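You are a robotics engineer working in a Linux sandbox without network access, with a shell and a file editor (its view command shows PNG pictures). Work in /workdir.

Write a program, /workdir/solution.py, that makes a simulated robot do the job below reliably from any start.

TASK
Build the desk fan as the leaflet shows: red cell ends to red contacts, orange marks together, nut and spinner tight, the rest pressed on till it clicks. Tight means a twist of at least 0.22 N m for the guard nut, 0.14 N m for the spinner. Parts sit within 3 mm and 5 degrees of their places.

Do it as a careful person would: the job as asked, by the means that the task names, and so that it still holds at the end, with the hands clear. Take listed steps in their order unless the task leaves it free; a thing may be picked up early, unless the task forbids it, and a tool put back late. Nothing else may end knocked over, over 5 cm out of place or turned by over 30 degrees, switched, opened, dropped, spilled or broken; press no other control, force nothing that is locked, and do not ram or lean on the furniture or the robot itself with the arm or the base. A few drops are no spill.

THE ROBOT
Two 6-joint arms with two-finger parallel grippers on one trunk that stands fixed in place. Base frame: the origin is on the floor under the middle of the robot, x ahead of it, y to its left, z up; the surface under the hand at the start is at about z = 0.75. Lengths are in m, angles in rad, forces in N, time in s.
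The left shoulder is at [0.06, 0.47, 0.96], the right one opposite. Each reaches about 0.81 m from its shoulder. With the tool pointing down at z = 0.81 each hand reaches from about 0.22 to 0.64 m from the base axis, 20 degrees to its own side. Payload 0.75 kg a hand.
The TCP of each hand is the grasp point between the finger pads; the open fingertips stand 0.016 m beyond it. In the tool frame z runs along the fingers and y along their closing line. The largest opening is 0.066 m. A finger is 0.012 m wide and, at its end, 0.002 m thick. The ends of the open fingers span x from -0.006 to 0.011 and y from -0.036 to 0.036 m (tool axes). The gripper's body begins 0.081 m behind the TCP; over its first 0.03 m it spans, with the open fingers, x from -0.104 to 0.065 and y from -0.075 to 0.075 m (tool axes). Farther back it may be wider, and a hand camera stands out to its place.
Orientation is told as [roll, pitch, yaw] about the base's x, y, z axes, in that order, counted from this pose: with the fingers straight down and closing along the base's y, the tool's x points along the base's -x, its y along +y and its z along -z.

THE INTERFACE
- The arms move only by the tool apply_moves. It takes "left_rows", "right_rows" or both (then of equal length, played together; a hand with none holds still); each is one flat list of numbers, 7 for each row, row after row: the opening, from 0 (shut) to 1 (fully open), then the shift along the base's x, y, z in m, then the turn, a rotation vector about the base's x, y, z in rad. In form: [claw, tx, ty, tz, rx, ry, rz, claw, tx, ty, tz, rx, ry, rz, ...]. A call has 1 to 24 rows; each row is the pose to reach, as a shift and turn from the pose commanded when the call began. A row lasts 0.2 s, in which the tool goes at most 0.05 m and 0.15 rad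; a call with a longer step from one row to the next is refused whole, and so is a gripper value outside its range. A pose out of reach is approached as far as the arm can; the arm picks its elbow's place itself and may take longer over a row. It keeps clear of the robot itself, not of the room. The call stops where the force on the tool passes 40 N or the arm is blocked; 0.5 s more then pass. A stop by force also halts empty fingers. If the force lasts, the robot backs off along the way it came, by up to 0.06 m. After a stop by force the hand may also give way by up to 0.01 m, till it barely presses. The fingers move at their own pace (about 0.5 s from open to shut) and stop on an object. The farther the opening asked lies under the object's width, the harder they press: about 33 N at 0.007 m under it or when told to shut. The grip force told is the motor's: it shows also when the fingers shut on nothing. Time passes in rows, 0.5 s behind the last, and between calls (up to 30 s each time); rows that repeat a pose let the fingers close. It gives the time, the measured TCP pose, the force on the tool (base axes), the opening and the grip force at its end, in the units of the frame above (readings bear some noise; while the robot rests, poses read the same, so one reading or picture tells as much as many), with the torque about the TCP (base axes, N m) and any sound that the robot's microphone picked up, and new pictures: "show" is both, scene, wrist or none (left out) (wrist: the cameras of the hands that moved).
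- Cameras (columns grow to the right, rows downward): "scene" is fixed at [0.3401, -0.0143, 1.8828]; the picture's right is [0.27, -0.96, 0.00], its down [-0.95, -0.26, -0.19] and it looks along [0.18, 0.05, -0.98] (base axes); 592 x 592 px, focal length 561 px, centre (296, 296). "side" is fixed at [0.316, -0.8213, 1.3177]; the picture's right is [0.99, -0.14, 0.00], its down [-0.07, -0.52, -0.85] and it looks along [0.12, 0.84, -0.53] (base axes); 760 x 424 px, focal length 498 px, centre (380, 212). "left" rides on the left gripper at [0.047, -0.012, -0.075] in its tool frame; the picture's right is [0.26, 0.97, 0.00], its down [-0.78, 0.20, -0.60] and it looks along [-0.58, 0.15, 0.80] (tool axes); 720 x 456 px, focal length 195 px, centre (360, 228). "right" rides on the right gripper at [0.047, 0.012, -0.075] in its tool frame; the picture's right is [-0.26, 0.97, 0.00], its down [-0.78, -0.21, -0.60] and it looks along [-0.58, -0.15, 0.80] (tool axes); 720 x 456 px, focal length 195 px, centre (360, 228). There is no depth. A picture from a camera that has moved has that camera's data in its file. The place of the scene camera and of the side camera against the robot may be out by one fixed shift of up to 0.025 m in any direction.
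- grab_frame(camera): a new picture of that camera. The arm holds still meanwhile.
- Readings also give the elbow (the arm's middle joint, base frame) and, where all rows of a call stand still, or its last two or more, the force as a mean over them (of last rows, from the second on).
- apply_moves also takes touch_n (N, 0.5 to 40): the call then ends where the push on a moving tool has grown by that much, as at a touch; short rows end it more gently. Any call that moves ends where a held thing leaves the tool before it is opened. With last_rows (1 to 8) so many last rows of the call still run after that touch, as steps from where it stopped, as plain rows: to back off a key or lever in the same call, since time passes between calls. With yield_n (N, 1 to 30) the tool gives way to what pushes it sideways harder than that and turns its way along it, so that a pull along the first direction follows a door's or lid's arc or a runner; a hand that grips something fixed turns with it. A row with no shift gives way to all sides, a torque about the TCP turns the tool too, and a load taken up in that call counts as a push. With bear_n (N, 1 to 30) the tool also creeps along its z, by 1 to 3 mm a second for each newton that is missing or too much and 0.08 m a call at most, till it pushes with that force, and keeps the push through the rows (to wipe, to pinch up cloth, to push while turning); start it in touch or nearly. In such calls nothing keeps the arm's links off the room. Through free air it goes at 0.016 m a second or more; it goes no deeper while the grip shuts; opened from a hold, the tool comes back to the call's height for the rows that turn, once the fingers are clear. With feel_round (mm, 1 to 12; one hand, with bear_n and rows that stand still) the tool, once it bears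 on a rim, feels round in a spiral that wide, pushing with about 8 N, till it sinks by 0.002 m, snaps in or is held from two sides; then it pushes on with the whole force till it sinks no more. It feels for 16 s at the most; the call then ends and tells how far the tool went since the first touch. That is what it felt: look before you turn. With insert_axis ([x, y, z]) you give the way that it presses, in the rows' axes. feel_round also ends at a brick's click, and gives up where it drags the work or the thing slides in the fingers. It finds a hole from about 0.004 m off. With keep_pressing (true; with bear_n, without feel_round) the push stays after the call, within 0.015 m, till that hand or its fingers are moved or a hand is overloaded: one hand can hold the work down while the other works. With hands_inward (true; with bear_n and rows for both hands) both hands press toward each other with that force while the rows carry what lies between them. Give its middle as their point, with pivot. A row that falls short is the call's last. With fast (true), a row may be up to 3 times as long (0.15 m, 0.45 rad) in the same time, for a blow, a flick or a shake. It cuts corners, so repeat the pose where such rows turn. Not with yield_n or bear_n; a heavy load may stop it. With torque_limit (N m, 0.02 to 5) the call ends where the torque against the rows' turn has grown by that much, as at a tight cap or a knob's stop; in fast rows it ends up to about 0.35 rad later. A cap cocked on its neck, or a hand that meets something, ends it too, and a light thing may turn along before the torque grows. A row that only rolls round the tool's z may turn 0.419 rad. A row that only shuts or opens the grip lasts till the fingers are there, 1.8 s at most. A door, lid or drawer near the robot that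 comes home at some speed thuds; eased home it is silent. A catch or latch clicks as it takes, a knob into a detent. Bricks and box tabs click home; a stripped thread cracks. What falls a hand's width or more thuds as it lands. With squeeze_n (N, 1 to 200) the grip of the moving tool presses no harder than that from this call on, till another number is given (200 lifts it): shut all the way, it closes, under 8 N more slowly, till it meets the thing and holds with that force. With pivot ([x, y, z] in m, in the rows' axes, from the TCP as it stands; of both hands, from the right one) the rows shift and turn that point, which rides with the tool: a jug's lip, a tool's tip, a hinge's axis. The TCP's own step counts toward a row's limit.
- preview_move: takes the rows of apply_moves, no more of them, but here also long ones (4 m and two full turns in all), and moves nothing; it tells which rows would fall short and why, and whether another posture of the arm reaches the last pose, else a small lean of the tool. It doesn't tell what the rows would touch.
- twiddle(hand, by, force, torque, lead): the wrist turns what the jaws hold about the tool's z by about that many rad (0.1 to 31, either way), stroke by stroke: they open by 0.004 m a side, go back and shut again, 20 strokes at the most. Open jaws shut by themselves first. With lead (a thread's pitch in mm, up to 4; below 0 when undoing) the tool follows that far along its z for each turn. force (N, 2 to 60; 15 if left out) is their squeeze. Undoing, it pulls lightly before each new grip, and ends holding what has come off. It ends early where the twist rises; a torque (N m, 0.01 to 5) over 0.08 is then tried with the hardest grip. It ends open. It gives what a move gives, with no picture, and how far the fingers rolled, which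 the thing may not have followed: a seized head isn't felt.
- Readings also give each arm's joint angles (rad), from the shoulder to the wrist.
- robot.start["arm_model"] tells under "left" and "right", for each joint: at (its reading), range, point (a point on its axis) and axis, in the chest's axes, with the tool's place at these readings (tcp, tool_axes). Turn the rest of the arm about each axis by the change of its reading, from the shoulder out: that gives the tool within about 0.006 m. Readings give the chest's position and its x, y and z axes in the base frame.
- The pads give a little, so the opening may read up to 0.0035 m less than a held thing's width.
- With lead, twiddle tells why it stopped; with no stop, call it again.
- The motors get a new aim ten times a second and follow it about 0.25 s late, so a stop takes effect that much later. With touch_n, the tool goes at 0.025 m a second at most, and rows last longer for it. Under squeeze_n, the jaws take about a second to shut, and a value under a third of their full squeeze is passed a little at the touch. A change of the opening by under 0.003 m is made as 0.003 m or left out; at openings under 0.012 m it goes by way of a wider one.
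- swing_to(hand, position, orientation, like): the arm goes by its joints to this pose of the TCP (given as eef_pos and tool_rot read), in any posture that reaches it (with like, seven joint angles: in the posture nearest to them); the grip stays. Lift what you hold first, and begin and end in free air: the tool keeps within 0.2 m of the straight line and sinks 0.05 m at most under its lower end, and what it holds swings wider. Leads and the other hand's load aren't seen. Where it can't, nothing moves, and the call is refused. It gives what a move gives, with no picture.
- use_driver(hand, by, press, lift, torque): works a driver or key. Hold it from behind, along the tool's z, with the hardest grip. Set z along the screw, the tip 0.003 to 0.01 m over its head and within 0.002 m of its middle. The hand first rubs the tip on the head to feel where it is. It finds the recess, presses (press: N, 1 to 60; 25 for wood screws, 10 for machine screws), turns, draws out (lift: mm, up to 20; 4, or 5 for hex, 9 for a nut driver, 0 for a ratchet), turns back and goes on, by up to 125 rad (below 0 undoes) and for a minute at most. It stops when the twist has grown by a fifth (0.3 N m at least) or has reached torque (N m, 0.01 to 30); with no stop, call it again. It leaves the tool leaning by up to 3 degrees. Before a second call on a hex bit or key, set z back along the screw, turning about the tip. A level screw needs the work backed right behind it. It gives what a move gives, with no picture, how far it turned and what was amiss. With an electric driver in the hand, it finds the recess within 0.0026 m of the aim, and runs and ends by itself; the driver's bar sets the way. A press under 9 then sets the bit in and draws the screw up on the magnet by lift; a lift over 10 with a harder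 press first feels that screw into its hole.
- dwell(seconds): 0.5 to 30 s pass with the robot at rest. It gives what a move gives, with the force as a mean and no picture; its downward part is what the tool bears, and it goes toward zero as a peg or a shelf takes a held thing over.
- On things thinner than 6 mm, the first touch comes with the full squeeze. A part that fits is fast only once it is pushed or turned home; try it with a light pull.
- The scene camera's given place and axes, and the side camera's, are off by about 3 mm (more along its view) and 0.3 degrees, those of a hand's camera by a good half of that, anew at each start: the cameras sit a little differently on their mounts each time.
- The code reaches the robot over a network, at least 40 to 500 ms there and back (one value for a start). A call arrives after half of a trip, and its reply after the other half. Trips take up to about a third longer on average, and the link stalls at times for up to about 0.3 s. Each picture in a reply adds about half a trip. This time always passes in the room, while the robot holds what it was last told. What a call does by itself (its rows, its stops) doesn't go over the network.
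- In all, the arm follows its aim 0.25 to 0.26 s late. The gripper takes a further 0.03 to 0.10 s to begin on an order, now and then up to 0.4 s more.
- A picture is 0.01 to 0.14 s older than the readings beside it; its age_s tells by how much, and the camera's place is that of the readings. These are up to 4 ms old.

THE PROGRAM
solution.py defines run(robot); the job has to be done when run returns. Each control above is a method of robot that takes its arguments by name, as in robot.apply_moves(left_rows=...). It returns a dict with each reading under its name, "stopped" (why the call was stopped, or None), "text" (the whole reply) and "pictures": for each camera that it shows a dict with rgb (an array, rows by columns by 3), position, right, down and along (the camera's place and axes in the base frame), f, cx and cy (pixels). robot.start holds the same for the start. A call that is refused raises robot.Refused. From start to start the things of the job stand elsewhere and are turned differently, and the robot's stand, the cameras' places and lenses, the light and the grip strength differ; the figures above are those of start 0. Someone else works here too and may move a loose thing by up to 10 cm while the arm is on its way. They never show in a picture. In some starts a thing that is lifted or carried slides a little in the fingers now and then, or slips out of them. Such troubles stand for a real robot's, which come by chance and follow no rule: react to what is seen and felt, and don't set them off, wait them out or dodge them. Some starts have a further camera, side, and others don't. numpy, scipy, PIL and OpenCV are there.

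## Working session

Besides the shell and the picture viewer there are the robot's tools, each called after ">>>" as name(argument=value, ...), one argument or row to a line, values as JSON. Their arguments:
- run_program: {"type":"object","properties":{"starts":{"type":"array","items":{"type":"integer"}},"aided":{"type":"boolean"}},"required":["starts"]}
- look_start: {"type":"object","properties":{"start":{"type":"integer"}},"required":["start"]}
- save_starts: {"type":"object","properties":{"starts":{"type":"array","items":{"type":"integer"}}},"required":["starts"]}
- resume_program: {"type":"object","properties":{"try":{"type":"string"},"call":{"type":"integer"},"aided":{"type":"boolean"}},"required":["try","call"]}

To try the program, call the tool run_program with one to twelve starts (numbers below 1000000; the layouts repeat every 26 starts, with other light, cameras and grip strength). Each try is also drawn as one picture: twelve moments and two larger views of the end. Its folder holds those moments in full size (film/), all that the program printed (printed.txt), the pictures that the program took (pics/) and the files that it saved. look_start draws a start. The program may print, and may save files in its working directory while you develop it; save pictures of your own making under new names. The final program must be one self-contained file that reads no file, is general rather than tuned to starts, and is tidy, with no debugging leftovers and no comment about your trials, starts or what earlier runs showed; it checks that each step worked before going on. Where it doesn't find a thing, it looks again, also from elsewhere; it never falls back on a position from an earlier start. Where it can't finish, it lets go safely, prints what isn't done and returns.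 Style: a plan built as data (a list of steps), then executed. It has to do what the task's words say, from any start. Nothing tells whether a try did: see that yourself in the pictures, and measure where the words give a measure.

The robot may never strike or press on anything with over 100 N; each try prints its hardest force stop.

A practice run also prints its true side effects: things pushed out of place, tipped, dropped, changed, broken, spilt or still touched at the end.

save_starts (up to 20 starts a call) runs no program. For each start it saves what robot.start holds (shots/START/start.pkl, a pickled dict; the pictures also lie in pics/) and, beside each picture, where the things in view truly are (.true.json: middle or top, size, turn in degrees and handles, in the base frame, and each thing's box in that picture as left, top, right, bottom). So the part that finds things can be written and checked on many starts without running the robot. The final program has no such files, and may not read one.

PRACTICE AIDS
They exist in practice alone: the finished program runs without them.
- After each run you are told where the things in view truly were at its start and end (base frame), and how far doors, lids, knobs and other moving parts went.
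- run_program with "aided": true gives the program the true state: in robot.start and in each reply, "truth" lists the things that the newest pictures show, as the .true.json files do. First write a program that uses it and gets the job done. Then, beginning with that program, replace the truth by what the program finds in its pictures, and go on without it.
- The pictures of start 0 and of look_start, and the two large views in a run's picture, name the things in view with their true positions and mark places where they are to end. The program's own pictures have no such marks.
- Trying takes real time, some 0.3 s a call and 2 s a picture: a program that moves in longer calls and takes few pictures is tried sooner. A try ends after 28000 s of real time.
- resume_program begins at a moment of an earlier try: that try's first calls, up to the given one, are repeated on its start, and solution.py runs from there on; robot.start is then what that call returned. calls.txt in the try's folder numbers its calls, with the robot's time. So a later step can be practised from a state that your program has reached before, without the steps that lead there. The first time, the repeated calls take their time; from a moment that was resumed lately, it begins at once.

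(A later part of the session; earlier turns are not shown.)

```bash
cd /workdir && cat src/e_arm.py src/f_find.py
```

```text
# ---------------------------------------------------------------- the arms

LINKS = (0.0, 0.3059, 0.3, 0.0, 0.0, 0.2)
AXES = np.eye(3)[[2, 1, 1, 2, 1, 2]]
JOINTS_FROM = np.array([-2.9, -1.5, 0.25, -1.2, 0.2, -2.8])
JOINTS_TO = np.array([2.9, 1.36, 2.7, 1.2, 2.12, 2.8])


def chain(angles):
    """The frames at the end of each link, counted from the shoulder."""
    frames = [np.eye(4)]
    for axis, angle, link in zip(AXES, angles, LINKS):
        step = pose(turn=axis * angle)
        step[:3, 3] = step[:3, 2] * link
        frames.append(frames[-1] @ step)
    return frames


def joint_angles(tools):
    """The angles that give these poses of the tool, counted from the shoulder, or come nearest to them."""
    upper, fore = LINKS[1:3]
    x, y, z, place = np.moveaxis(tools[..., :3, :], -1, 0)
    wrist = place - LINKS[5] * z
    waist = heading(wrist)
    elbow = np.arccos(np.clip((length(wrist) ** 2 - upper ** 2 - fore ** 2) / (2 * upper * fore), -1, 1))
    lift = (np.arctan2(length(wrist[..., :2]), wrist[..., 2])
            - np.arctan2(fore * np.sin(elbow), upper + fore * np.cos(elbow)))
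    aside = np.stack([-np.sin(waist), np.cos(waist), 0 * waist], -1)
    along = np.cross(aside, UP) * np.sin(lift + elbow)[..., None] + UP * np.cos(lift + elbow)[..., None]
    twist = np.arctan2((z * aside).sum(-1), (z * np.cross(aside, along)).sum(-1))
    bend = np.arccos(np.clip((z * along).sum(-1), -1, 1))
    roll = np.arctan2((y * along).sum(-1), -(x * along).sum(-1))
    return np.stack([waist, lift, elbow, twist, bend, roll], -1)


def levers_of(angles):
    """How far the elbow, the wrist and the tool stand out from the joint before each."""
    return np.take(LINKS, [1, 2, 5]) * np.sin(np.cumsum(angles[[1, 2, 4]]))


def sag_of(angles):
    """How far each joint hangs beyond its command under the arm's weight."""
    upper, fore, hand = levers_of(angles)
    return np.array([0, 2.6 * (upper + fore) + 0.5 * hand - 0.15, 0.42 + 0.6 * hand, 0, 1.6 * hand, 0]) * DEG


def play_of(angles):
    """How far each joint's command has to lead to overcome its friction."""
    return np.array([0.14, 0.28 + 1.17 * levers_of(angles)[:2].sum(), 0.42, 0.2, 0.28, 0.15]) * DEG


def give_of(angles):
    """How far each joint's command has to lead for the tool to press straight down with 1 N."""
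    upper, fore, hand = levers_of(angles)
    return np.array([0, 0.3 * (upper + fore + hand), 0.27 * (fore + hand), 0, 1.5 * hand, 0]) * DEG


class Joints(Body):
    """The links of an arm. Its six unknown numbers are the errors of the joints' readings."""

    def __init__(self, belief, parent):
        super().__init__(belief, parent, pose(), np.array([0.7, 0.7, 0.7, 2, 2, 2]) * DEG)
        self.angles, self.errors = np.zeros(6), np.zeros(6)

    def nudge(self, change):
        self.errors = self.errors + change
        self.local = chain(self.angles + self.errors)[-1]

    def own_jacobian(self):
        frames = self.parent.pose() @ np.array(chain(self.angles + self.errors)[:-1])
        axes = np.einsum("nij,nj->ni", frames[:, :3, :3], AXES)
        return np.c_[np.cross(frames[:, :3, 3], axes), axes].T


class Arm:
    """One arm. Poses given to it and taken from it are true poses in the room, as far as they are known."""

    SLACK = spread(0.4, 0.15)

    def __init__(self, robot, belief, hand):
        self.robot, self.hand = robot, hand
        self.side = 1 if hand == "left" else -1
        self.shoulder = np.add(robot.start["arm_model"][hand]["point"][1], robot.start["chest position"])
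        self.stand = Body(belief, None, pose(self.shoulder), spread(8, 0.4))
        self.joints = Joints(belief, self.stand)
        self.tool = Body(belief, self.joints, pose(), self.SLACK)
        self.opening = FULL_OPENING
        self.load, self.load_width = None, 0.0
        self.sounds = []
        self.note(robot.start)
        self.mount = inverse(self.tool.pose()) @ View.told_pose(robot.start["pictures"][hand])
        self.camera = Body(belief, self.tool, self.mount, spread(2.2, 0.2))
        self.last_look = self.tool.pose()
        self.command = self.joints.angles - sag_of(self.joints.angles)
        self.trim = np.zeros(6)

    def note(self, reply):
        self.reply = reply
        self.sounds += re.findall("snap|click|pop|crack", str(reply.get("heard")))
        self.width = reply[self.hand + "_gripper_width"]
        turn = Rotation.from_euler("xyz", reply[self.hand + "_tool_rot"]).as_matrix()
        self.note_pose(pose(reply[self.hand + "_eef_pos"], turn) @ about_y(np.pi))

    def moved_by(self, reply, command):
        """Takes note of a move's outcome. Tells whether it ran to its end."""
        self.note(reply)
        self.command = self.joints.angles if reply["stopped"] else command
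        if self.load and (self.width < 0.4 * self.load_width or "left the tool" in str(reply["stopped"])):
            part, self.load = self.load, None
            part.lose()
            raise Trouble(f"the {part.name} slipped out of the {self.hand} hand")
        return not reply["stopped"]

    def note_pose(self, told):
        self.joints.angles = joint_angles(pose(-self.shoulder) @ told)
        self.joints.nudge(0)

    def angles_for(self, goal):
        """What the joints read when the tool is truly at the goal."""
        return joint_angles(inverse(self.stand.pose()) @ goal @ inverse(self.tool.local)) - self.joints.errors

    def strain(self, goals):
        """How awkward these poses are for the arm; infinite where it can't work."""
        angles = self.angles_for(raised(goals, 20 * MM))
        _, _, elbow, twist, bend, roll = np.moveaxis(abs(angles), -1, 0)
        strain = (5 * ramp(elbow, 1, 0.2) ** 2 + twist ** 2 + 1.5 * ramp(bend, 0.6, 0.2) ** 2 + 0.1 * roll ** 2
                  + 2 * ramp(roll, 2, 3) + 1.5 * np.arccos(np.clip(-goals[..., 2, 2], -1, 1)))
        return np.where(((angles > JOINTS_FROM) & (angles < JOINTS_TO)).all(-1), strain, np.inf)

    def rest_command(self, angles):
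        """The command under which the joints rest at these angles."""
        return angles - sag_of(angles) + self.trim

    def swing(self, command):
        """Gives the command as an absolute pose, which is more exact than rows are."""
        frame = pose(self.shoulder) @ chain(command)[-1] @ about_y(np.pi)
        reply = self.robot.swing_to(hand=self.hand, position=frame[:3, 3].tolist(),
                                    orientation=Rotation.from_matrix(frame[:3, :3]).as_euler("xyz").tolist(),
                                    like=np.insert(command, 2, 0).tolist())
        return self.moved_by(reply, command)

    def send(self, commands, **options):
        """Plays one row for each set of joint commands, with the present opening."""
        for first in range(0, len(commands), 24):
            start, batch = chain(self.command)[-1], commands[first:first + 24]
            rows = [(self.opening / FULL_OPENING, *difference(start, chain(command)[-1])) for command in batch]
            reply = self.robot.apply_moves(**{self.hand + "_rows": np.ravel(rows).round(7).tolist()}, **options)
            if not self.moved_by(reply, batch[-1]):
                return False
        return True

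    def steer(self, waypoints, **options):
        """Moves through these joint angles, with each joint's command leading by its play."""
        angles, commands = self.joints.angles, [self.command]
        lead = self.command - self.rest_command(angles)
        for wanted in waypoints:
            play = play_of(wanted)
            lead = np.clip(np.clip(lead, -play, play) + 5 * (wanted - angles), -play, play)
            angles, start, end = wanted, commands[-1], self.rest_command(wanted) + lead
            step = difference(chain(start)[-1], chain(end)[-1])
            bending = abs(end[2] - start[2]) / (0.11 * max(min(end[2], start[2]), 0.15))
            count = 1 + int(max(length(step[:3]) / 0.045, length(step[3:]) / 0.14, bending))
            commands += list(np.linspace(start, end, count + 1)[1:])
        return self.send(commands[1:], **options)

    def follow(self, goals, **options):
        return self.steer([self.angles_for(goal) for goal in goals], **options)

    def settle(self, goal, within=2.5 * MM):
        """Comes down on the goal with every joint sliding the way that it will go on, so that no play is left."""
        wanted = self.angles_for(goal)
        onward = self.angles_for(raised(goal, -5 * MM)) - wanted
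        way = np.where(onward < 0, -1, 1)
        stride = way * np.maximum(abs(onward), np.array([0.2, 0.7, 0.6, 0.4, 0.5, 0.3]) * DEG)
        lead = way * play_of(wanted)
        for _ in range(3):
            self.swing(self.rest_command(wanted - 2 * stride) + lead * [0, 1, 0, 0, 0, 0])
            self.swing(self.rest_command(wanted - stride) + lead)
            self.trim = np.clip(self.trim + 0.8 * (wanted - stride - self.joints.angles), -DEG, DEG)
            self.swing(self.rest_command(wanted) + lead)
            if length(self.tool.place()[:2] - goal[:2, 3]) < within:
                break

    def sink_to(self, height):
        """Goes on straight down till the tool is at this height, or rests on something."""
        for _ in range(2):
            depth = self.tool.place()[2] - height
            if depth > 1.2 * MM:
                self.swing(joint_angles(raised(chain(self.command)[-1], -depth)))

    def bear(self, force):
        """Presses straight down with the force where the tool stands, keeping the wrist's twist."""
        angles = self.joints.angles
        self.swing(np.r_[(self.rest_command(angles) + (force + 3) * give_of(angles))[:5], self.command[5]])

    def clicked(self):
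        return self.sounds[-1:] in (["snap"], ["click"])

    def press(self, goal, force):
        """Aims at the goal and beyond it, so as to press straight down with the force."""
        wanted = self.angles_for(goal)
        end = self.rest_command(wanted) + (force + 3) * give_of(wanted)
        return self.send([*np.linspace(self.command, end, 6)[1:], end])

    def relax(self):
        """Takes all push off the tool where it stands."""
        return self.send(np.linspace(self.command, self.rest_command(self.joints.angles), 4)[1:])

    def set_opening(self, opening, **options):
        self.opening = min(opening, FULL_OPENING)
        return self.send([self.command], **options)

    def view(self):
        """A picture of the hand's camera, with the gripper left out."""
        picture = self.robot.grab_frame(camera=self.hand)["pictures"][self.hand]
        self.note_pose(View.told_pose(picture) @ inverse(self.mount))
        view = View(picture, self.camera)
        step = difference(self.last_look, self.tool.pose())
        kept = 0.95 * np.exp(-length(step[:3]) / 0.15 - length(step[3:]))
        self.tool.nudge((kept - 1) * difference(pose(), self.tool.local))
        self.tool.scale_doubt(kept)
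        self.last_look = self.tool.pose()
        self.tool.loosen(self.last_look, self.SLACK * np.sqrt(1 - kept ** 2))
        fingers = [(piece + [0, self.width / 2, 0]) * [1, side, 1] for side in (-1, 1) for piece in FINGER_PIECES]
        view.open *= view.outside(moved(self.last_look, piece) for piece in [RAIL, *fingers])
        return view

    def clouds(self):
        """Clouds of points whose hulls hold the upper arm, the forearm and the hand."""
        joints = [moved(self.stand.pose(), frame[:3, 3]) for frame in chain(self.joints.angles)[1:4]]
        ball = 55 * MM * np.vstack([circle(1, 0, 8), UP, -UP])
        return [*(np.vstack([start + ball, end + ball]) for start, end in zip(joints, joints[1:])),
                moved(self.tool.pose(), gripper_cloud(self.width))]


class Fingers:
    """The open fingers of an arm, in the guise of a part: their edges tell how its camera sits."""

    def __init__(self, arm):
        edges = [(FINGER_EDGES + [0, arm.width / 2, 0]) * [1, side, 1] for side in (-1, 1)]
        self.shape = Shape([(0, -200), (1, -200), (0, -201)], rings=[], lines=np.vstack(edges) / MM)
        self.pose, self.jacobian = arm.tool.pose, arm.tool.jacobian
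# ---------------------------------------------------------------- finding parts in a picture

LIKE_ENOUGH = 0.6
GRID = 3 * MM
MAP = np.stack(np.meshgrid(np.arange(0.12, 0.92, GRID), np.arange(-0.72, 0.72, GRID), indexing="ij"), -1)


def from_above(view, image, z):
    """What an image shows of the level z, laid out as MAP."""
    return view.sample(image * view.open, view.project(np.insert(MAP, 2, z, axis=-1)))


def blobs(view, shape, count=7):
    """Places on the table where the picture shows a patch of the shape's colour and size, the likeliest first."""
    level = TABLE + max(shape.middle, 8 * MM)
    chart = from_above(view, view.paint(shape.paint) * view.unexplained, level)
    size = (shape.radius + min(shape.extent, 2 * shape.radius)) / 2 / GRID
    inner, outer = (cv2.GaussianBlur(chart, (0, 0), share * size) for share in (0.6, 0.95))
    response = (inner - outer) * cv2.GaussianBlur(from_above(view, view.paint("green"), level), (0, 0), 1.5 * size)
    peaks = (response >= cv2.dilate(response, np.ones((9, 9)))) & (response > 0.008)
    return np.insert(MAP[peaks][np.argsort(-response[peaks])[:count]], 2, level, axis=1)


def halo(pixels, margin):
    """Pixels all round the given ones, at this margin."""
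    hull = cv2.convexHull(np.float32(pixels[:, None] + circle(margin, 0, 8)[:, :2]).reshape(-1, 2))[:, 0]
    hull = np.vstack([hull, hull[:1]])
    way = np.r_[0, np.cumsum(length(np.diff(hull, axis=0)))]
    return np.stack([np.interp(np.linspace(0, way[-1], 40), way, values) for values in hull.T], -1)


@dataclass
class Guess:
    """A pose that a part may have, and how much the picture looks like it, about 0 to 1."""
    shape: Shape
    frame: np.ndarray
    score: float = 0.0

    def pose(self):
        return self.frame

    def middle(self):
        return moved(self.frame, self.shape.middle * UP)

    def improved(self, view, others, reach=0.0, steps=1):
        """The best guess among this one's shifts on a level grid."""
        shape, eye = self.shape, view.eye()
        shifts = np.stack(np.meshgrid(*[np.linspace(-reach, reach, steps)] * 2), -1).reshape(-1, 2)

        def shifted(points):
            return view.project(points) + np.einsum("nij,sj->sni", view.flow(points)[:, :, :2], shifts)

        def mean(values, pixels):
            shown = view.sample(view.open, pixels)
            return (values * shown).sum(1) / np.maximum(shown.sum(1), 0.5 * shown.shape[1])

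        def painted(name, pixels):
            return mean(view.sample(view.paint(name), pixels), pixels)

        outline, filling = Outline(view, self, others), moved(self.frame, shape.filling)
        filling = filling[~hidden_by(others, filling, eye)]
        if min(len(outline.points), len(filling)) < 10:
            return Guess(shape, self.frame)
        edges, inside = shifted(moved(self.frame, outline.points)), shifted(filling)
        around = halo(view.project(moved(self.frame, shape.cloud)), 2.5) + (inside - view.project(filling))[:, :1]
        fit = mean(view.edginess(edges, outline.project()[1], 0.7), edges)
        colour = painted(shape.paint, inside)
        spill = mean(view.sample(view.paint("any"), around) * view.sample(view.unexplained, around), around)
        marks = [painted(name, shifted(moved(self.frame, [np.multiply(point, MM)]))) for *point, name in shape.marks]
        score = 0.65 * fit + 0.15 * (colour + painted("any", inside)) + 0.2 * np.mean(marks or [colour], 0) - 0.4 * spill
        return Guess(shape, pose((*shifts[score.argmax()], 0)) @ self.frame, float(score.max()))


def attitudes(shape, fallen):
    """The ways, as (tilt, direction), in which a part may lie on the table."""
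    ways = [] if shape is CELL else [(0, direction) for direction in range(0, shape.period, 6)]
    if shape is CELL or fallen and shape.small:
        ways += [(90, direction) for direction in range(0, 360, 10)]
    if shape is not CELL and fallen:
        ways += [(180, direction) for direction in range(0, shape.period, 12)]
    return np.array(ways) * DEG


def best_of(guesses, count=1):
    return sorted(guesses, key=lambda guess: -guess.score)[:count]


def sightings(view, shape, others, fallen):
    """The best guess for each patch of the picture that might be the part on the table."""
    def tried(point, ways, reach):
        for way in ways:
            x, y, _ = view.on_level(view.project(point), Guess(shape, shape.resting(0, 0, *way)).middle()[2])
            yield Guess(shape, shape.resting(x, y, *way)).improved(view, others, reach * MM, reach + 1)

    found, ways = [], attitudes(shape, fallen)
    for place in blobs(view, shape):
        if not shape.small:
            rough, = best_of(tried(place, ways[::max(1, len(ways) // 6)], 22))
            if rough.score < 0.35:
                continue
            place = rough.middle()
        found += best_of(guess.improved(view, others, 2 * MM, 9) for guess in best_of(tried(place, ways, 8), 4))
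    return best_of(found, len(found))


def share_out(view, candidates):
    """Gives each part one of its guesses, so that no two take the same patch and the scores add up best."""
    patches, best = [], {}
    for row, guesses in enumerate(candidates.values()):
        for guess in (guess for guess in guesses if guess.score > LIKE_ENOUGH):
            place = view.on_level(view.project(guess.middle()), TABLE)
            patches.append(place)
            column = np.argmax(length(np.array(patches) - place) < max(guess.shape.radius, 22 * MM))
            best.setdefault((row, column), guess)
    scores = np.zeros((len(candidates), len(patches)))
    for pair, guess in best.items():
        scores[pair] = guess.score - 0.4
    pairs = zip(*linear_sum_assignment(scores, maximize=True))
    return [(list(candidates)[pair[0]], best[pair]) for pair in pairs if pair in best]
```

```bash
cd /workdir && cat src/g_bench.py src/h_plan.py
```

```text
# ---------------------------------------------------------------- looking and moving about the bench

def polar(arm, frame):
    """A pose of the tool as heading and distance from the shoulder, height, tilt outward, lean and roll."""
    away = frame[:2, 3] - arm.shoulder[:2]
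    turn = about_y(np.pi) @ about_z(-heading(away)) @ frame
    pitch, lean, roll = Rotation.from_matrix(turn[:3, :3]).as_euler("YXZ")
    return np.array([heading(away), length(away), frame[2, 3], -pitch, lean, roll])


def from_polar(arm, direction, distance, z, tilt=0.0, lean=0.0, roll=0.0):
    return (pose((*arm.shoulder[:2], z), direction * UP) @ pose((distance, 0, 0), (0, np.pi - tilt, 0))
            @ about_x(lean) @ about_z(roll))


def straight(start, end, pitch):
    """Poses from behind `start` up to `end`."""
    step = difference(start, end)
    count = 1 + int(max(length(step[:3]) / pitch, length(step[3:]) / 0.12))
    return [pose(start[:3, 3] + share * step[:3], share * step[3:]) @ pose(turn=start[:3, :3])
            for share in np.arange(1, count + 1) / count]


# Poses, as in `polar` for the left arm, from which a hand looks the table over: degrees, m, m, degrees, degrees.
SURVEY = [(-40, 0.42, 1.0, 0, 0), (-45, 0.52, 0.9, 0, -80), (-25, 0.45, 0.9, -15, 0), (-15, 0.45, 0.9, 0, 80),
          (-15, 0.55, 0.9, 25, 0)]
LOOKOUTS = [(-62, 0.45, 1.03, 0, 0), (-38, 0.55, 1.0, 20, 0), (-10, 0.55, 1.0, 20, 0), (-15, 0.3, 1.0, 0, 0)]

# By how much a part may have shifted since it was last seen: first as is usual, then after a mishap.
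ON_TABLE = spread((1, 1, 0.2), (0, 0, 1.5)), spread((6, 6, 0.2), (0, 0, 8))
PROPPED = spread(1.5, 3), spread((6, 6, 4), 8)
IN_HAND = spread((0.6, 0.25, 0.6), (0.8, 1.5, 1)), spread((4, 0.6, 4), (3, 12, 6))
SEATED = spread((0.7, 0.7, 1.2), 1.2), spread(4, 7)

FIT_ENOUGH = 0.3


class Bench:
    """The arms, the parts and what is in the way."""

    def __init__(self, robot, shapes):
        self.robot = robot
        self.belief = Belief()
        self.camera = Body(self.belief, None, View.told_pose(robot.start["pictures"]["scene"]), spread(12, 0.35))
        self.arms = [Arm(robot, self.belief, hand) for hand in ("left", "right")]
        self.parts = {name: Part(self.belief, name, shape) for name, shape in shapes.items()}
        self.foreign = np.zeros(MAP.shape[:2], np.uint8)
        for arm in self.arms:
            self.belief.absorb([Outline(View(robot.start["pictures"][arm.hand], arm.camera), Fingers(arm), [])])

    def known(self, but=()):
        return [part for part in self.parts.values() if part.known and part not in but]

    def missing(self):
        return [part for part in self.parts.values() if not part.known]

    def group(self, *parts):
        """These parts and all that sits on them."""
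        return [other for other in self.known() if any(other.rides_on(part) for part in parts)]

    def nearer_arm(self, place):
        return min(self.arms, key=lambda arm: length(place[:2] - arm.shoulder[:2]))

    # ------------------------------------------------------------ looking

    def outlines(self, view, parts):
        return [Outline(view, part, self.known(but=[part])) for part in parts]

    def look(self, arm, *unsure):
        """Takes a picture with a hand's camera and corrects the arm by all parts in it but the unsure ones."""
        view = arm.view()
        self.belief.absorb(self.outlines(view, self.known(but=self.group(*unsure))))
        return view

    def refit(self, view, part, doubts, frame=None):
        """Fits a part, with all that sits on it, to the picture. Tells how well they agree, None if out of sight."""
        before, outcomes = self.belief.saved(), []
        for rank, doubt in enumerate(doubts):
            self.belief.restore(before)
            part.loosen(pose(part.middle()) if frame is None else frame, doubt)
            self.belief.absorb(self.outlines(view, self.group(part)))
            fit = agreement(self.outlines(view, self.group(part)))
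            if fit is None and rank == 0:
                return None
            outcomes.append(((fit or 0) - 0.08 * rank, fit, self.belief.saved()))
        _, fit, state = max(outcomes, key=lambda outcome: outcome[0])
        self.belief.restore(state)
        return fit

    def likeness(self, view, part, reach=0.0, steps=1):
        view.explain(self.known(but=[part]))
        return Guess(part.shape, part.pose()).improved(view, self.known(but=[part]), reach, steps).score

    def pick_out(self, view, parts, fallen):
        """Finds what the picture shows of these parts on the table, the large ones first."""
        for small in (False, True):
            view.explain(self.known())
            wanted = [part for part in parts if part.shape.small == small]
            for part, guess in share_out(view, {part: sightings(view, part.shape, self.known(), fallen) for part in wanted}):
                self.adopt(view, part, guess)

    def adopt(self, view, part, guess):
        part.put(None, guess.frame)
        part.known = True
        part.loosen(pose(part.middle()), spread((20, 20, 0), (0, 0, 5)))
        self.belief.absorb(self.outlines(view, [part]), search=False)
        part.loosen(pose(part.middle()), (PROPPED if part.shape is CELL else ON_TABLE)[0])

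    def overview(self, fallen=True):
        """Checks by the scene camera that the loose parts are where they were, and looks for the missing ones."""
        view = View(self.robot.grab_frame(camera="scene")["pictures"]["scene"], self.camera)
        view.open *= view.outside(cloud for arm in self.arms for cloud in arm.clouds())
        for part in self.known():
            in_sight = view.shows(view.project(part.cloud())) & ~hidden_by(self.known([part]), part.cloud(), view.eye())
            if not part.parent and self.group(part) == [part] and in_sight.mean() > 0.9:
                if self.likeness(view, part, 5 * MM, 11) < 0.5:
                    part.lose()
        self.pick_out(view, self.missing(), fallen)
        seen = from_above(view, view.outside(part.cloud() for part in self.known()), TABLE) > 0.9
        foreign = np.uint8(seen & (from_above(view, view.paint("green"), TABLE) < 0.5))
        self.foreign[seen] = cv2.morphologyEx(foreign, cv2.MORPH_OPEN, np.ones((4, 4)))[seen]

    def tour(self, arm, stops):
        """Takes a hand's camera round these poses, yielding its pictures."""
        for direction, distance, z, tilt, roll in stops:
            goal = from_polar(arm, arm.side * direction * DEG, distance, z, tilt * DEG, 0, arm.side * roll * DEG)
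            self.travel(arm, goal, above=True)
            yield self.look(arm)

    def survey(self):
        """Finds the parts and learns the errors of both arms from them."""
        for arm in sorted(self.arms, key=lambda arm: arm.tool.place()[0]):
            self.park(arm)
        self.overview(fallen=False)
        for arm in self.arms:
            for view in self.tour(arm, SURVEY):
                self.pick_out(view, self.missing(), fallen=False)

    def examine(self, part):
        """Sees from close by how a part lies."""
        arm = self.nearer_arm(part.middle())
        direction, distance, z = polar(arm, pose(part.middle()))[:3]
        arm.opening = FULL_OPENING
        aim = from_polar(arm, direction, distance, z, 45 * DEG * ramp(distance, 0.5, 0.75))
        self.travel(arm, aim @ along_z(-0.08), above=True)
        part.lose()
        self.pick_out(self.look(arm), [part], fallen=True)

    def find(self, part):
        """Makes sure that the part's place is known, looking from ever more places."""
        self.overview()
        if not part.known:
            for arm in self.arms:
                self.park(arm)
            self.overview()
        for arm in sorted(self.arms, key=lambda arm: arm is not self.nearer_arm(part.place())):
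            views = self.tour(arm, LOOKOUTS)
            while not part.known and (view := next(views, None)):
                self.pick_out(view, [part], fallen=True)
        if part.known and part.strayed:
            self.examine(part)
        if not part.known:
            raise Trouble(f"the {part.name} is not to be seen")
        part.strayed = False

    # ------------------------------------------------------------ moving

    def room(self, cloud, frames, but=()):
        """For each pose, how far the cloud keeps from all parts except those in `but`."""
        points = placed(np.asarray(frames), cloud)
        gaps = np.full(len(points), Shape.MARGIN * MM)
        low, high = points.min(1), points.max(1)
        for part in self.known(but):
            frame = part.pose()
            near = length(np.clip(frame[:3, 3], low, high) - frame[:3, 3]) < part.shape.extent + 0.03
            if near.any():
                gaps[near] = np.minimum(gaps[near], part.shape.gap(moved(inverse(frame), points[near])).min(1))
        return gaps

    def route(self, arm, goal, above):
        """Poses that lead up and across, no higher than needed, and down to the goal unless `above` will do."""
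        start, end = polar(arm, arm.tool.pose()), polar(arm, goal)
        cloud = gripper_cloud(max(arm.width, arm.opening))
        if arm.load:
            cloud = np.vstack([cloud, moved(arm.load.local, arm.load.shape.cloud)])

        def within_reach(direction, distance, z, tilt, lean, roll):
            wrist_height = min(z + LINKS[5] * np.cos(tilt) * np.cos(lean) - arm.shoulder[2], 0.55)
            distance = min(distance, np.sqrt(0.597 ** 2 - wrist_height ** 2) + LINKS[5] * np.sin(tilt))
            frame = from_polar(arm, direction, distance, z, tilt, lean, roll)
            twist, bend = arm.angles_for(frame)[3:5]
            if tilt > 0 and bend * np.cos(twist) < 0.15:
                return within_reach(direction, distance, z, tilt - 2 * DEG, lean, roll)
            return frame

        def leg(first, last):
            change = (last - first) / [0.06, 0.035, 0.03, 0.1, 0.1, 0.11]
            return [within_reach(*values) for values in np.linspace(first, last, 2 + int(length(change)))]

        for height in max(start[2], end[2]) + np.arange(0, 0.32, 0.02):
            first, last = (np.r_[values[:2], height, values[3:]] for values in (start, end))
            across = leg(first, last)
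            lowest = placed(np.array(across), cloud)[..., 2].min()
            if min(self.room(cloud, across, self.group(arm.load)).min(), lowest - TABLE) > 18 * MM:
                down = leg(last, end)[1:-1] + [goal]
                if above:
                    down = down[:np.cumprod(self.room(cloud, down, self.group(arm.load)) > 18 * MM).sum()]
                return leg(start, first)[1:-1] + across + down
        raise Trouble(f"the {arm.hand} arm finds no free way")

    def drive(self, arm, goal, above=False):
        """Goes to the goal by a free way. One stop is put down to the friction of a stretched arm."""
        for _ in range(2):
            step = difference(arm.tool.pose(), goal)
            near = length(step[:2]) < 8 * MM and length(step[3:]) < 0.15
            *way, end = [arm.tool.pose(), goal] if near else self.route(arm, goal, above)
            arm.trim = np.zeros(6)
            if arm.follow(way + straight(way[-1], end, 12 * MM) + [end, end]):
                return
        raise Trouble(f"the {arm.hand} arm was stopped on its way")

    def park(self, arm):
        goal = from_polar(arm, -arm.side * 88 * DEG, 0.24, 1.02)
        if length(goal[:3, 3] - arm.tool.place()) > 0.05:
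            self.drive(arm, goal)

    def travel(self, arm, goal, above=False):
        """Goes to the goal, once the other arm is out of the way."""
        self.park(self.arms[arm is self.arms[0]])
        self.drive(arm, goal, above)

    def lift(self, arm, height):
        arm.follow(straight(arm.tool.pose(), raised(arm.tool.pose(), height), 12 * MM))
# ---------------------------------------------------------------- choosing arm, grip and way

@dataclass(frozen=True)
class Grip:
    """Where the fingertips go on a part, in mm.

    width: between them; low: their height on the part if they come from its top;
    high: the same if they come from its foot; aside: how far off its axis, for a rim.
    """
    width: float
    low: float
    high: float = 0.0
    aside: float = 0.0

    def holds(self, tilts, depth=5):
        """Poses of the tool in the part's frame, all round it, at these tilts (degrees) from its axis."""
        frames = []
        for tilt in tilts:
            height = np.interp(tilt, [0, 50, 130, 180], [self.low, self.low + 3.5, self.high - 3.5, self.high])
            for aside in {self.aside, -self.aside}:
                tips = np.array([depth * np.sin(tilt * DEG), aside, height]) * MM
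                frames.append(pose(tips, (0, np.pi - tilt * DEG, 0)) @ inverse(FINGERTIPS))
        return (spins(10)[:, None] @ np.array(frames)).reshape(-1, 4, 4)


GRIPS = {BASE: Grip(3, 9, 16, 68.5), CELL: Grip(18, -3.5, 3.5), LID: Grip(42, 13, 20), WHEEL: Grip(21.6, 4, 14),
         COLUMN: Grip(28.4, 47, 45), POD: Grip(54, 22, 30), GUARD: Grip(3, 26, 33, 73.5), NUT: Grip(39, 4, 12),
         PROPELLER: Grip(36, 14.5, 21), SPINNER: Grip(27.4, 3.5, 11.5), DOME: Grip(44, 32.5, 39),
         CAP: Grip(34, 8.5, 14.5)}
TILTS = (0, 8, 16, 24, 32, 40, 48, 56, 64)
RELAY = 6.0


def spins(step):
    return np.array([about_z(angle * DEG) for angle in range(0, 360, step)])


def holds_on(part):
    """The poses of the tool in a part's frame that hold it, and what is to be said against each."""
    grip = GRIPS[part.shape]
    if part.shape is CELL:
        holds = np.vstack([grip.holds(range(42, 139, 8), depth) for depth in (4.5, 1.5)])
        return holds, np.repeat([0, 1.5], len(holds) // 2) + 2 * abs(holds[:, 2, 2])
    fallen = part.shape.small and part.tilt() > 15 * DEG
    holds = grip.holds(range(0, 181, 9) if fallen else TILTS)
    return holds, 0.7 * (holds[:, 2, 2] > -np.cos(12 * DEG))


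def on_map(chart, points):
    """The chart's values under the points."""
    cells = np.clip((points[..., :2] - MAP[0, 0]) / GRID + 0.5, 0, np.array(chart.shape) - 1).astype(int)
    return chart[cells[..., 0], cells[..., 1]]


def depth_in(mask):
    return cv2.distanceTransform(np.uint8(mask), cv2.DIST_L2, 5) * GRID


@dataclass
class Carry:
    """One arm takes the part in a hold and brings it to a goal: its last one, or a place to change the grip."""
    arm: Arm
    hold: np.ndarray
    goal: np.ndarray
    last: bool
    cost: float


class Planner:
    """Weighs the ways to handle one part."""

    def __init__(self, bench, part):
        self.bench, self.part = bench, part
        self.holds, self.hold_costs = holds_on(part)

    def hindrance(self, tools, width):
        """What speaks against the gripper coming down to these poses: all that is near, and the table."""
        cloud = gripper_cloud(width * MM)
        room = np.min([self.bench.room(cloud, raised(tools, height), self.bench.group(self.part))
                       for height in (0, 0.02, 0.05)], axis=0)
        points = placed(tools, cloud)
        hand = points[:, -len(HAND_CLOUD):]
        over_table = np.minimum(points[..., 2].min(1) + 2 * MM, hand[..., 2].min(1) - 5 * MM) - TABLE
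        overhang = (on_map(depth_in(self.bench.foreign), hand) * (hand[..., 2] < TABLE + 0.2)).max(1)
        cost = 4 * ramp(room, 14 * MM, 0) ** 2 + 2 * ramp(over_table, 4 * MM, 0) + 3 * ramp(overhang, 0.02, 0.06)
        return np.where(np.minimum(room, over_table) > 0.5 * MM, cost, np.inf)

    def weighed(self, tools, costs, width=None, count=200):
        """The costs with the hindrance added; only the `count` cheapest different poses are kept."""
        order = np.argsort(costs, axis=None)[:np.isfinite(costs).sum()]
        result = np.full(costs.size, np.inf)
        if len(order):
            tools = tools.reshape(-1, 4, 4)[order]
            _, first, same = np.unique((tools.reshape(-1, 16) @ np.sqrt(np.arange(2, 18))).round(6), True, True)
            extra, kept = np.full(len(first), np.inf), np.argsort(first)[:count]
            extra[kept] = self.hindrance(tools[first[kept]], GRIPS[self.part.shape].width + 5 if width is None else width)
            result[order] = costs.ravel()[order] + extra[same]
        return result.reshape(costs.shape)

    def taking(self, arm):
        """The cost of taking the part in each hold."""
        tools = self.part.pose() @ self.holds
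        return self.weighed(tools, arm.strain(tools) + self.hold_costs)

    def stations(self, site, keep_off):
        """Poses on free spots of the table where the part can be set down, and their costs."""
        shape = self.part.shape
        spots = np.stack(np.meshgrid(np.arange(0.29, 0.6, 0.025), np.arange(-0.45, 0.46, 0.025)), -1).reshape(-1, 2)
        room = on_map(depth_in(1 - self.bench.foreign), spots) + 0.01
        for other in self.bench.known(but=[self.part]):
            tall = ramp(other.cloud()[:, 2].max() - TABLE, 0.04, 0.1)
            spread_out = length(other.cloud()[:, :2] - other.middle()[:2]).max()
            room = np.minimum(room, length(spots - other.middle()[:2]) - spread_out - 0.06 * tall)
        room -= shape.extent if shape is CELL else shape.radius
        reach = np.min([length(spots - arm.shoulder[:2]) for arm in self.bench.arms], axis=0)
        costs = (2 * ramp(room, 0.08, 0.02) ** 2 + 2 * length(spots - self.part.middle()[:2]) + length(spots - site)
                 + 2 * ramp(reach, 0.52, 0.6) + ramp(spots[:, 0] - shape.radius, 0.3, 0.22)
                 + np.where((room > 0.015) & (length(spots - site) > keep_off + 0.01), 0, np.inf))
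        best = np.argsort(costs)[:16]
        tilts = [90] if shape is CELL else [0, 90] if self.part.tilt() > 60 * DEG else [0]
        ways = [(tilt * DEG, direction * DEG) for tilt in tilts for direction in range(0, 360, 20)]
        return np.array([shape.resting(*spot, *way) for spot in spots[best] for way in ways]), np.repeat(costs[best], len(ways))

    def direct(self, goals, goal_costs=0.0, last=True):
        """The cheapest Carry to one of the goals."""
        carries = []
        for arm in self.bench.arms:
            taking = self.taking(arm)
            usable = np.isfinite(taking) | (np.arange(len(taking)) == 0)
            tools = goals[:, None] @ self.holds[usable]
            costs = self.weighed(tools, taking[usable] + arm.strain(tools) + np.reshape(goal_costs, (-1, 1)))
            goal, hold = np.unravel_index(costs.argmin(), costs.shape)
            carries.append(Carry(arm, self.holds[usable][hold], goals[goal], last, costs.min()))
        return min(carries, key=lambda carry: carry.cost)

    def toward(self, goals, site, keep_off):
        """The first Carry on the cheapest way to one of the goals, with up to two changes of grip."""
        direct = self.direct(goals)
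        if direct.cost < RELAY:
            return direct
        stations, station_costs = self.stations(site, keep_off)
        tools = goals[:, None] @ self.holds
        strains = np.array([arm.strain(stations[:, None] @ self.holds) for arm in self.bench.arms])
        in_hand = np.array([self.weighed(tools, arm.strain(tools), count=400).min(0) for arm in self.bench.arms])
        for _ in range(2):
            onward = (strains + (in_hand + self.hold_costs)[:, None]).min((0, 2)) + station_costs + RELAY
            in_hand = np.minimum(in_hand, (strains + onward[:, None]).min(1))
        return min(direct, self.direct(stations, onward, last=False), key=lambda carry: carry.cost)

    def reaching(self, holds, width):
        """The arm and the hold, out of these, that suit best for work on the part where it is."""
        tools = self.part.pose() @ holds
        costs = np.array([self.weighed(tools, arm.strain(tools), width) + 2 * length(arm.tool.place() - self.part.place())
                          for arm in self.bench.arms])
        if np.isinf(costs.min()):
            raise Trouble(f"no arm reaches the {self.part.name}")
        arm, hold = np.unravel_index(costs.argmin(), costs.shape)
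        return self.bench.arms[arm], holds[hold]
```

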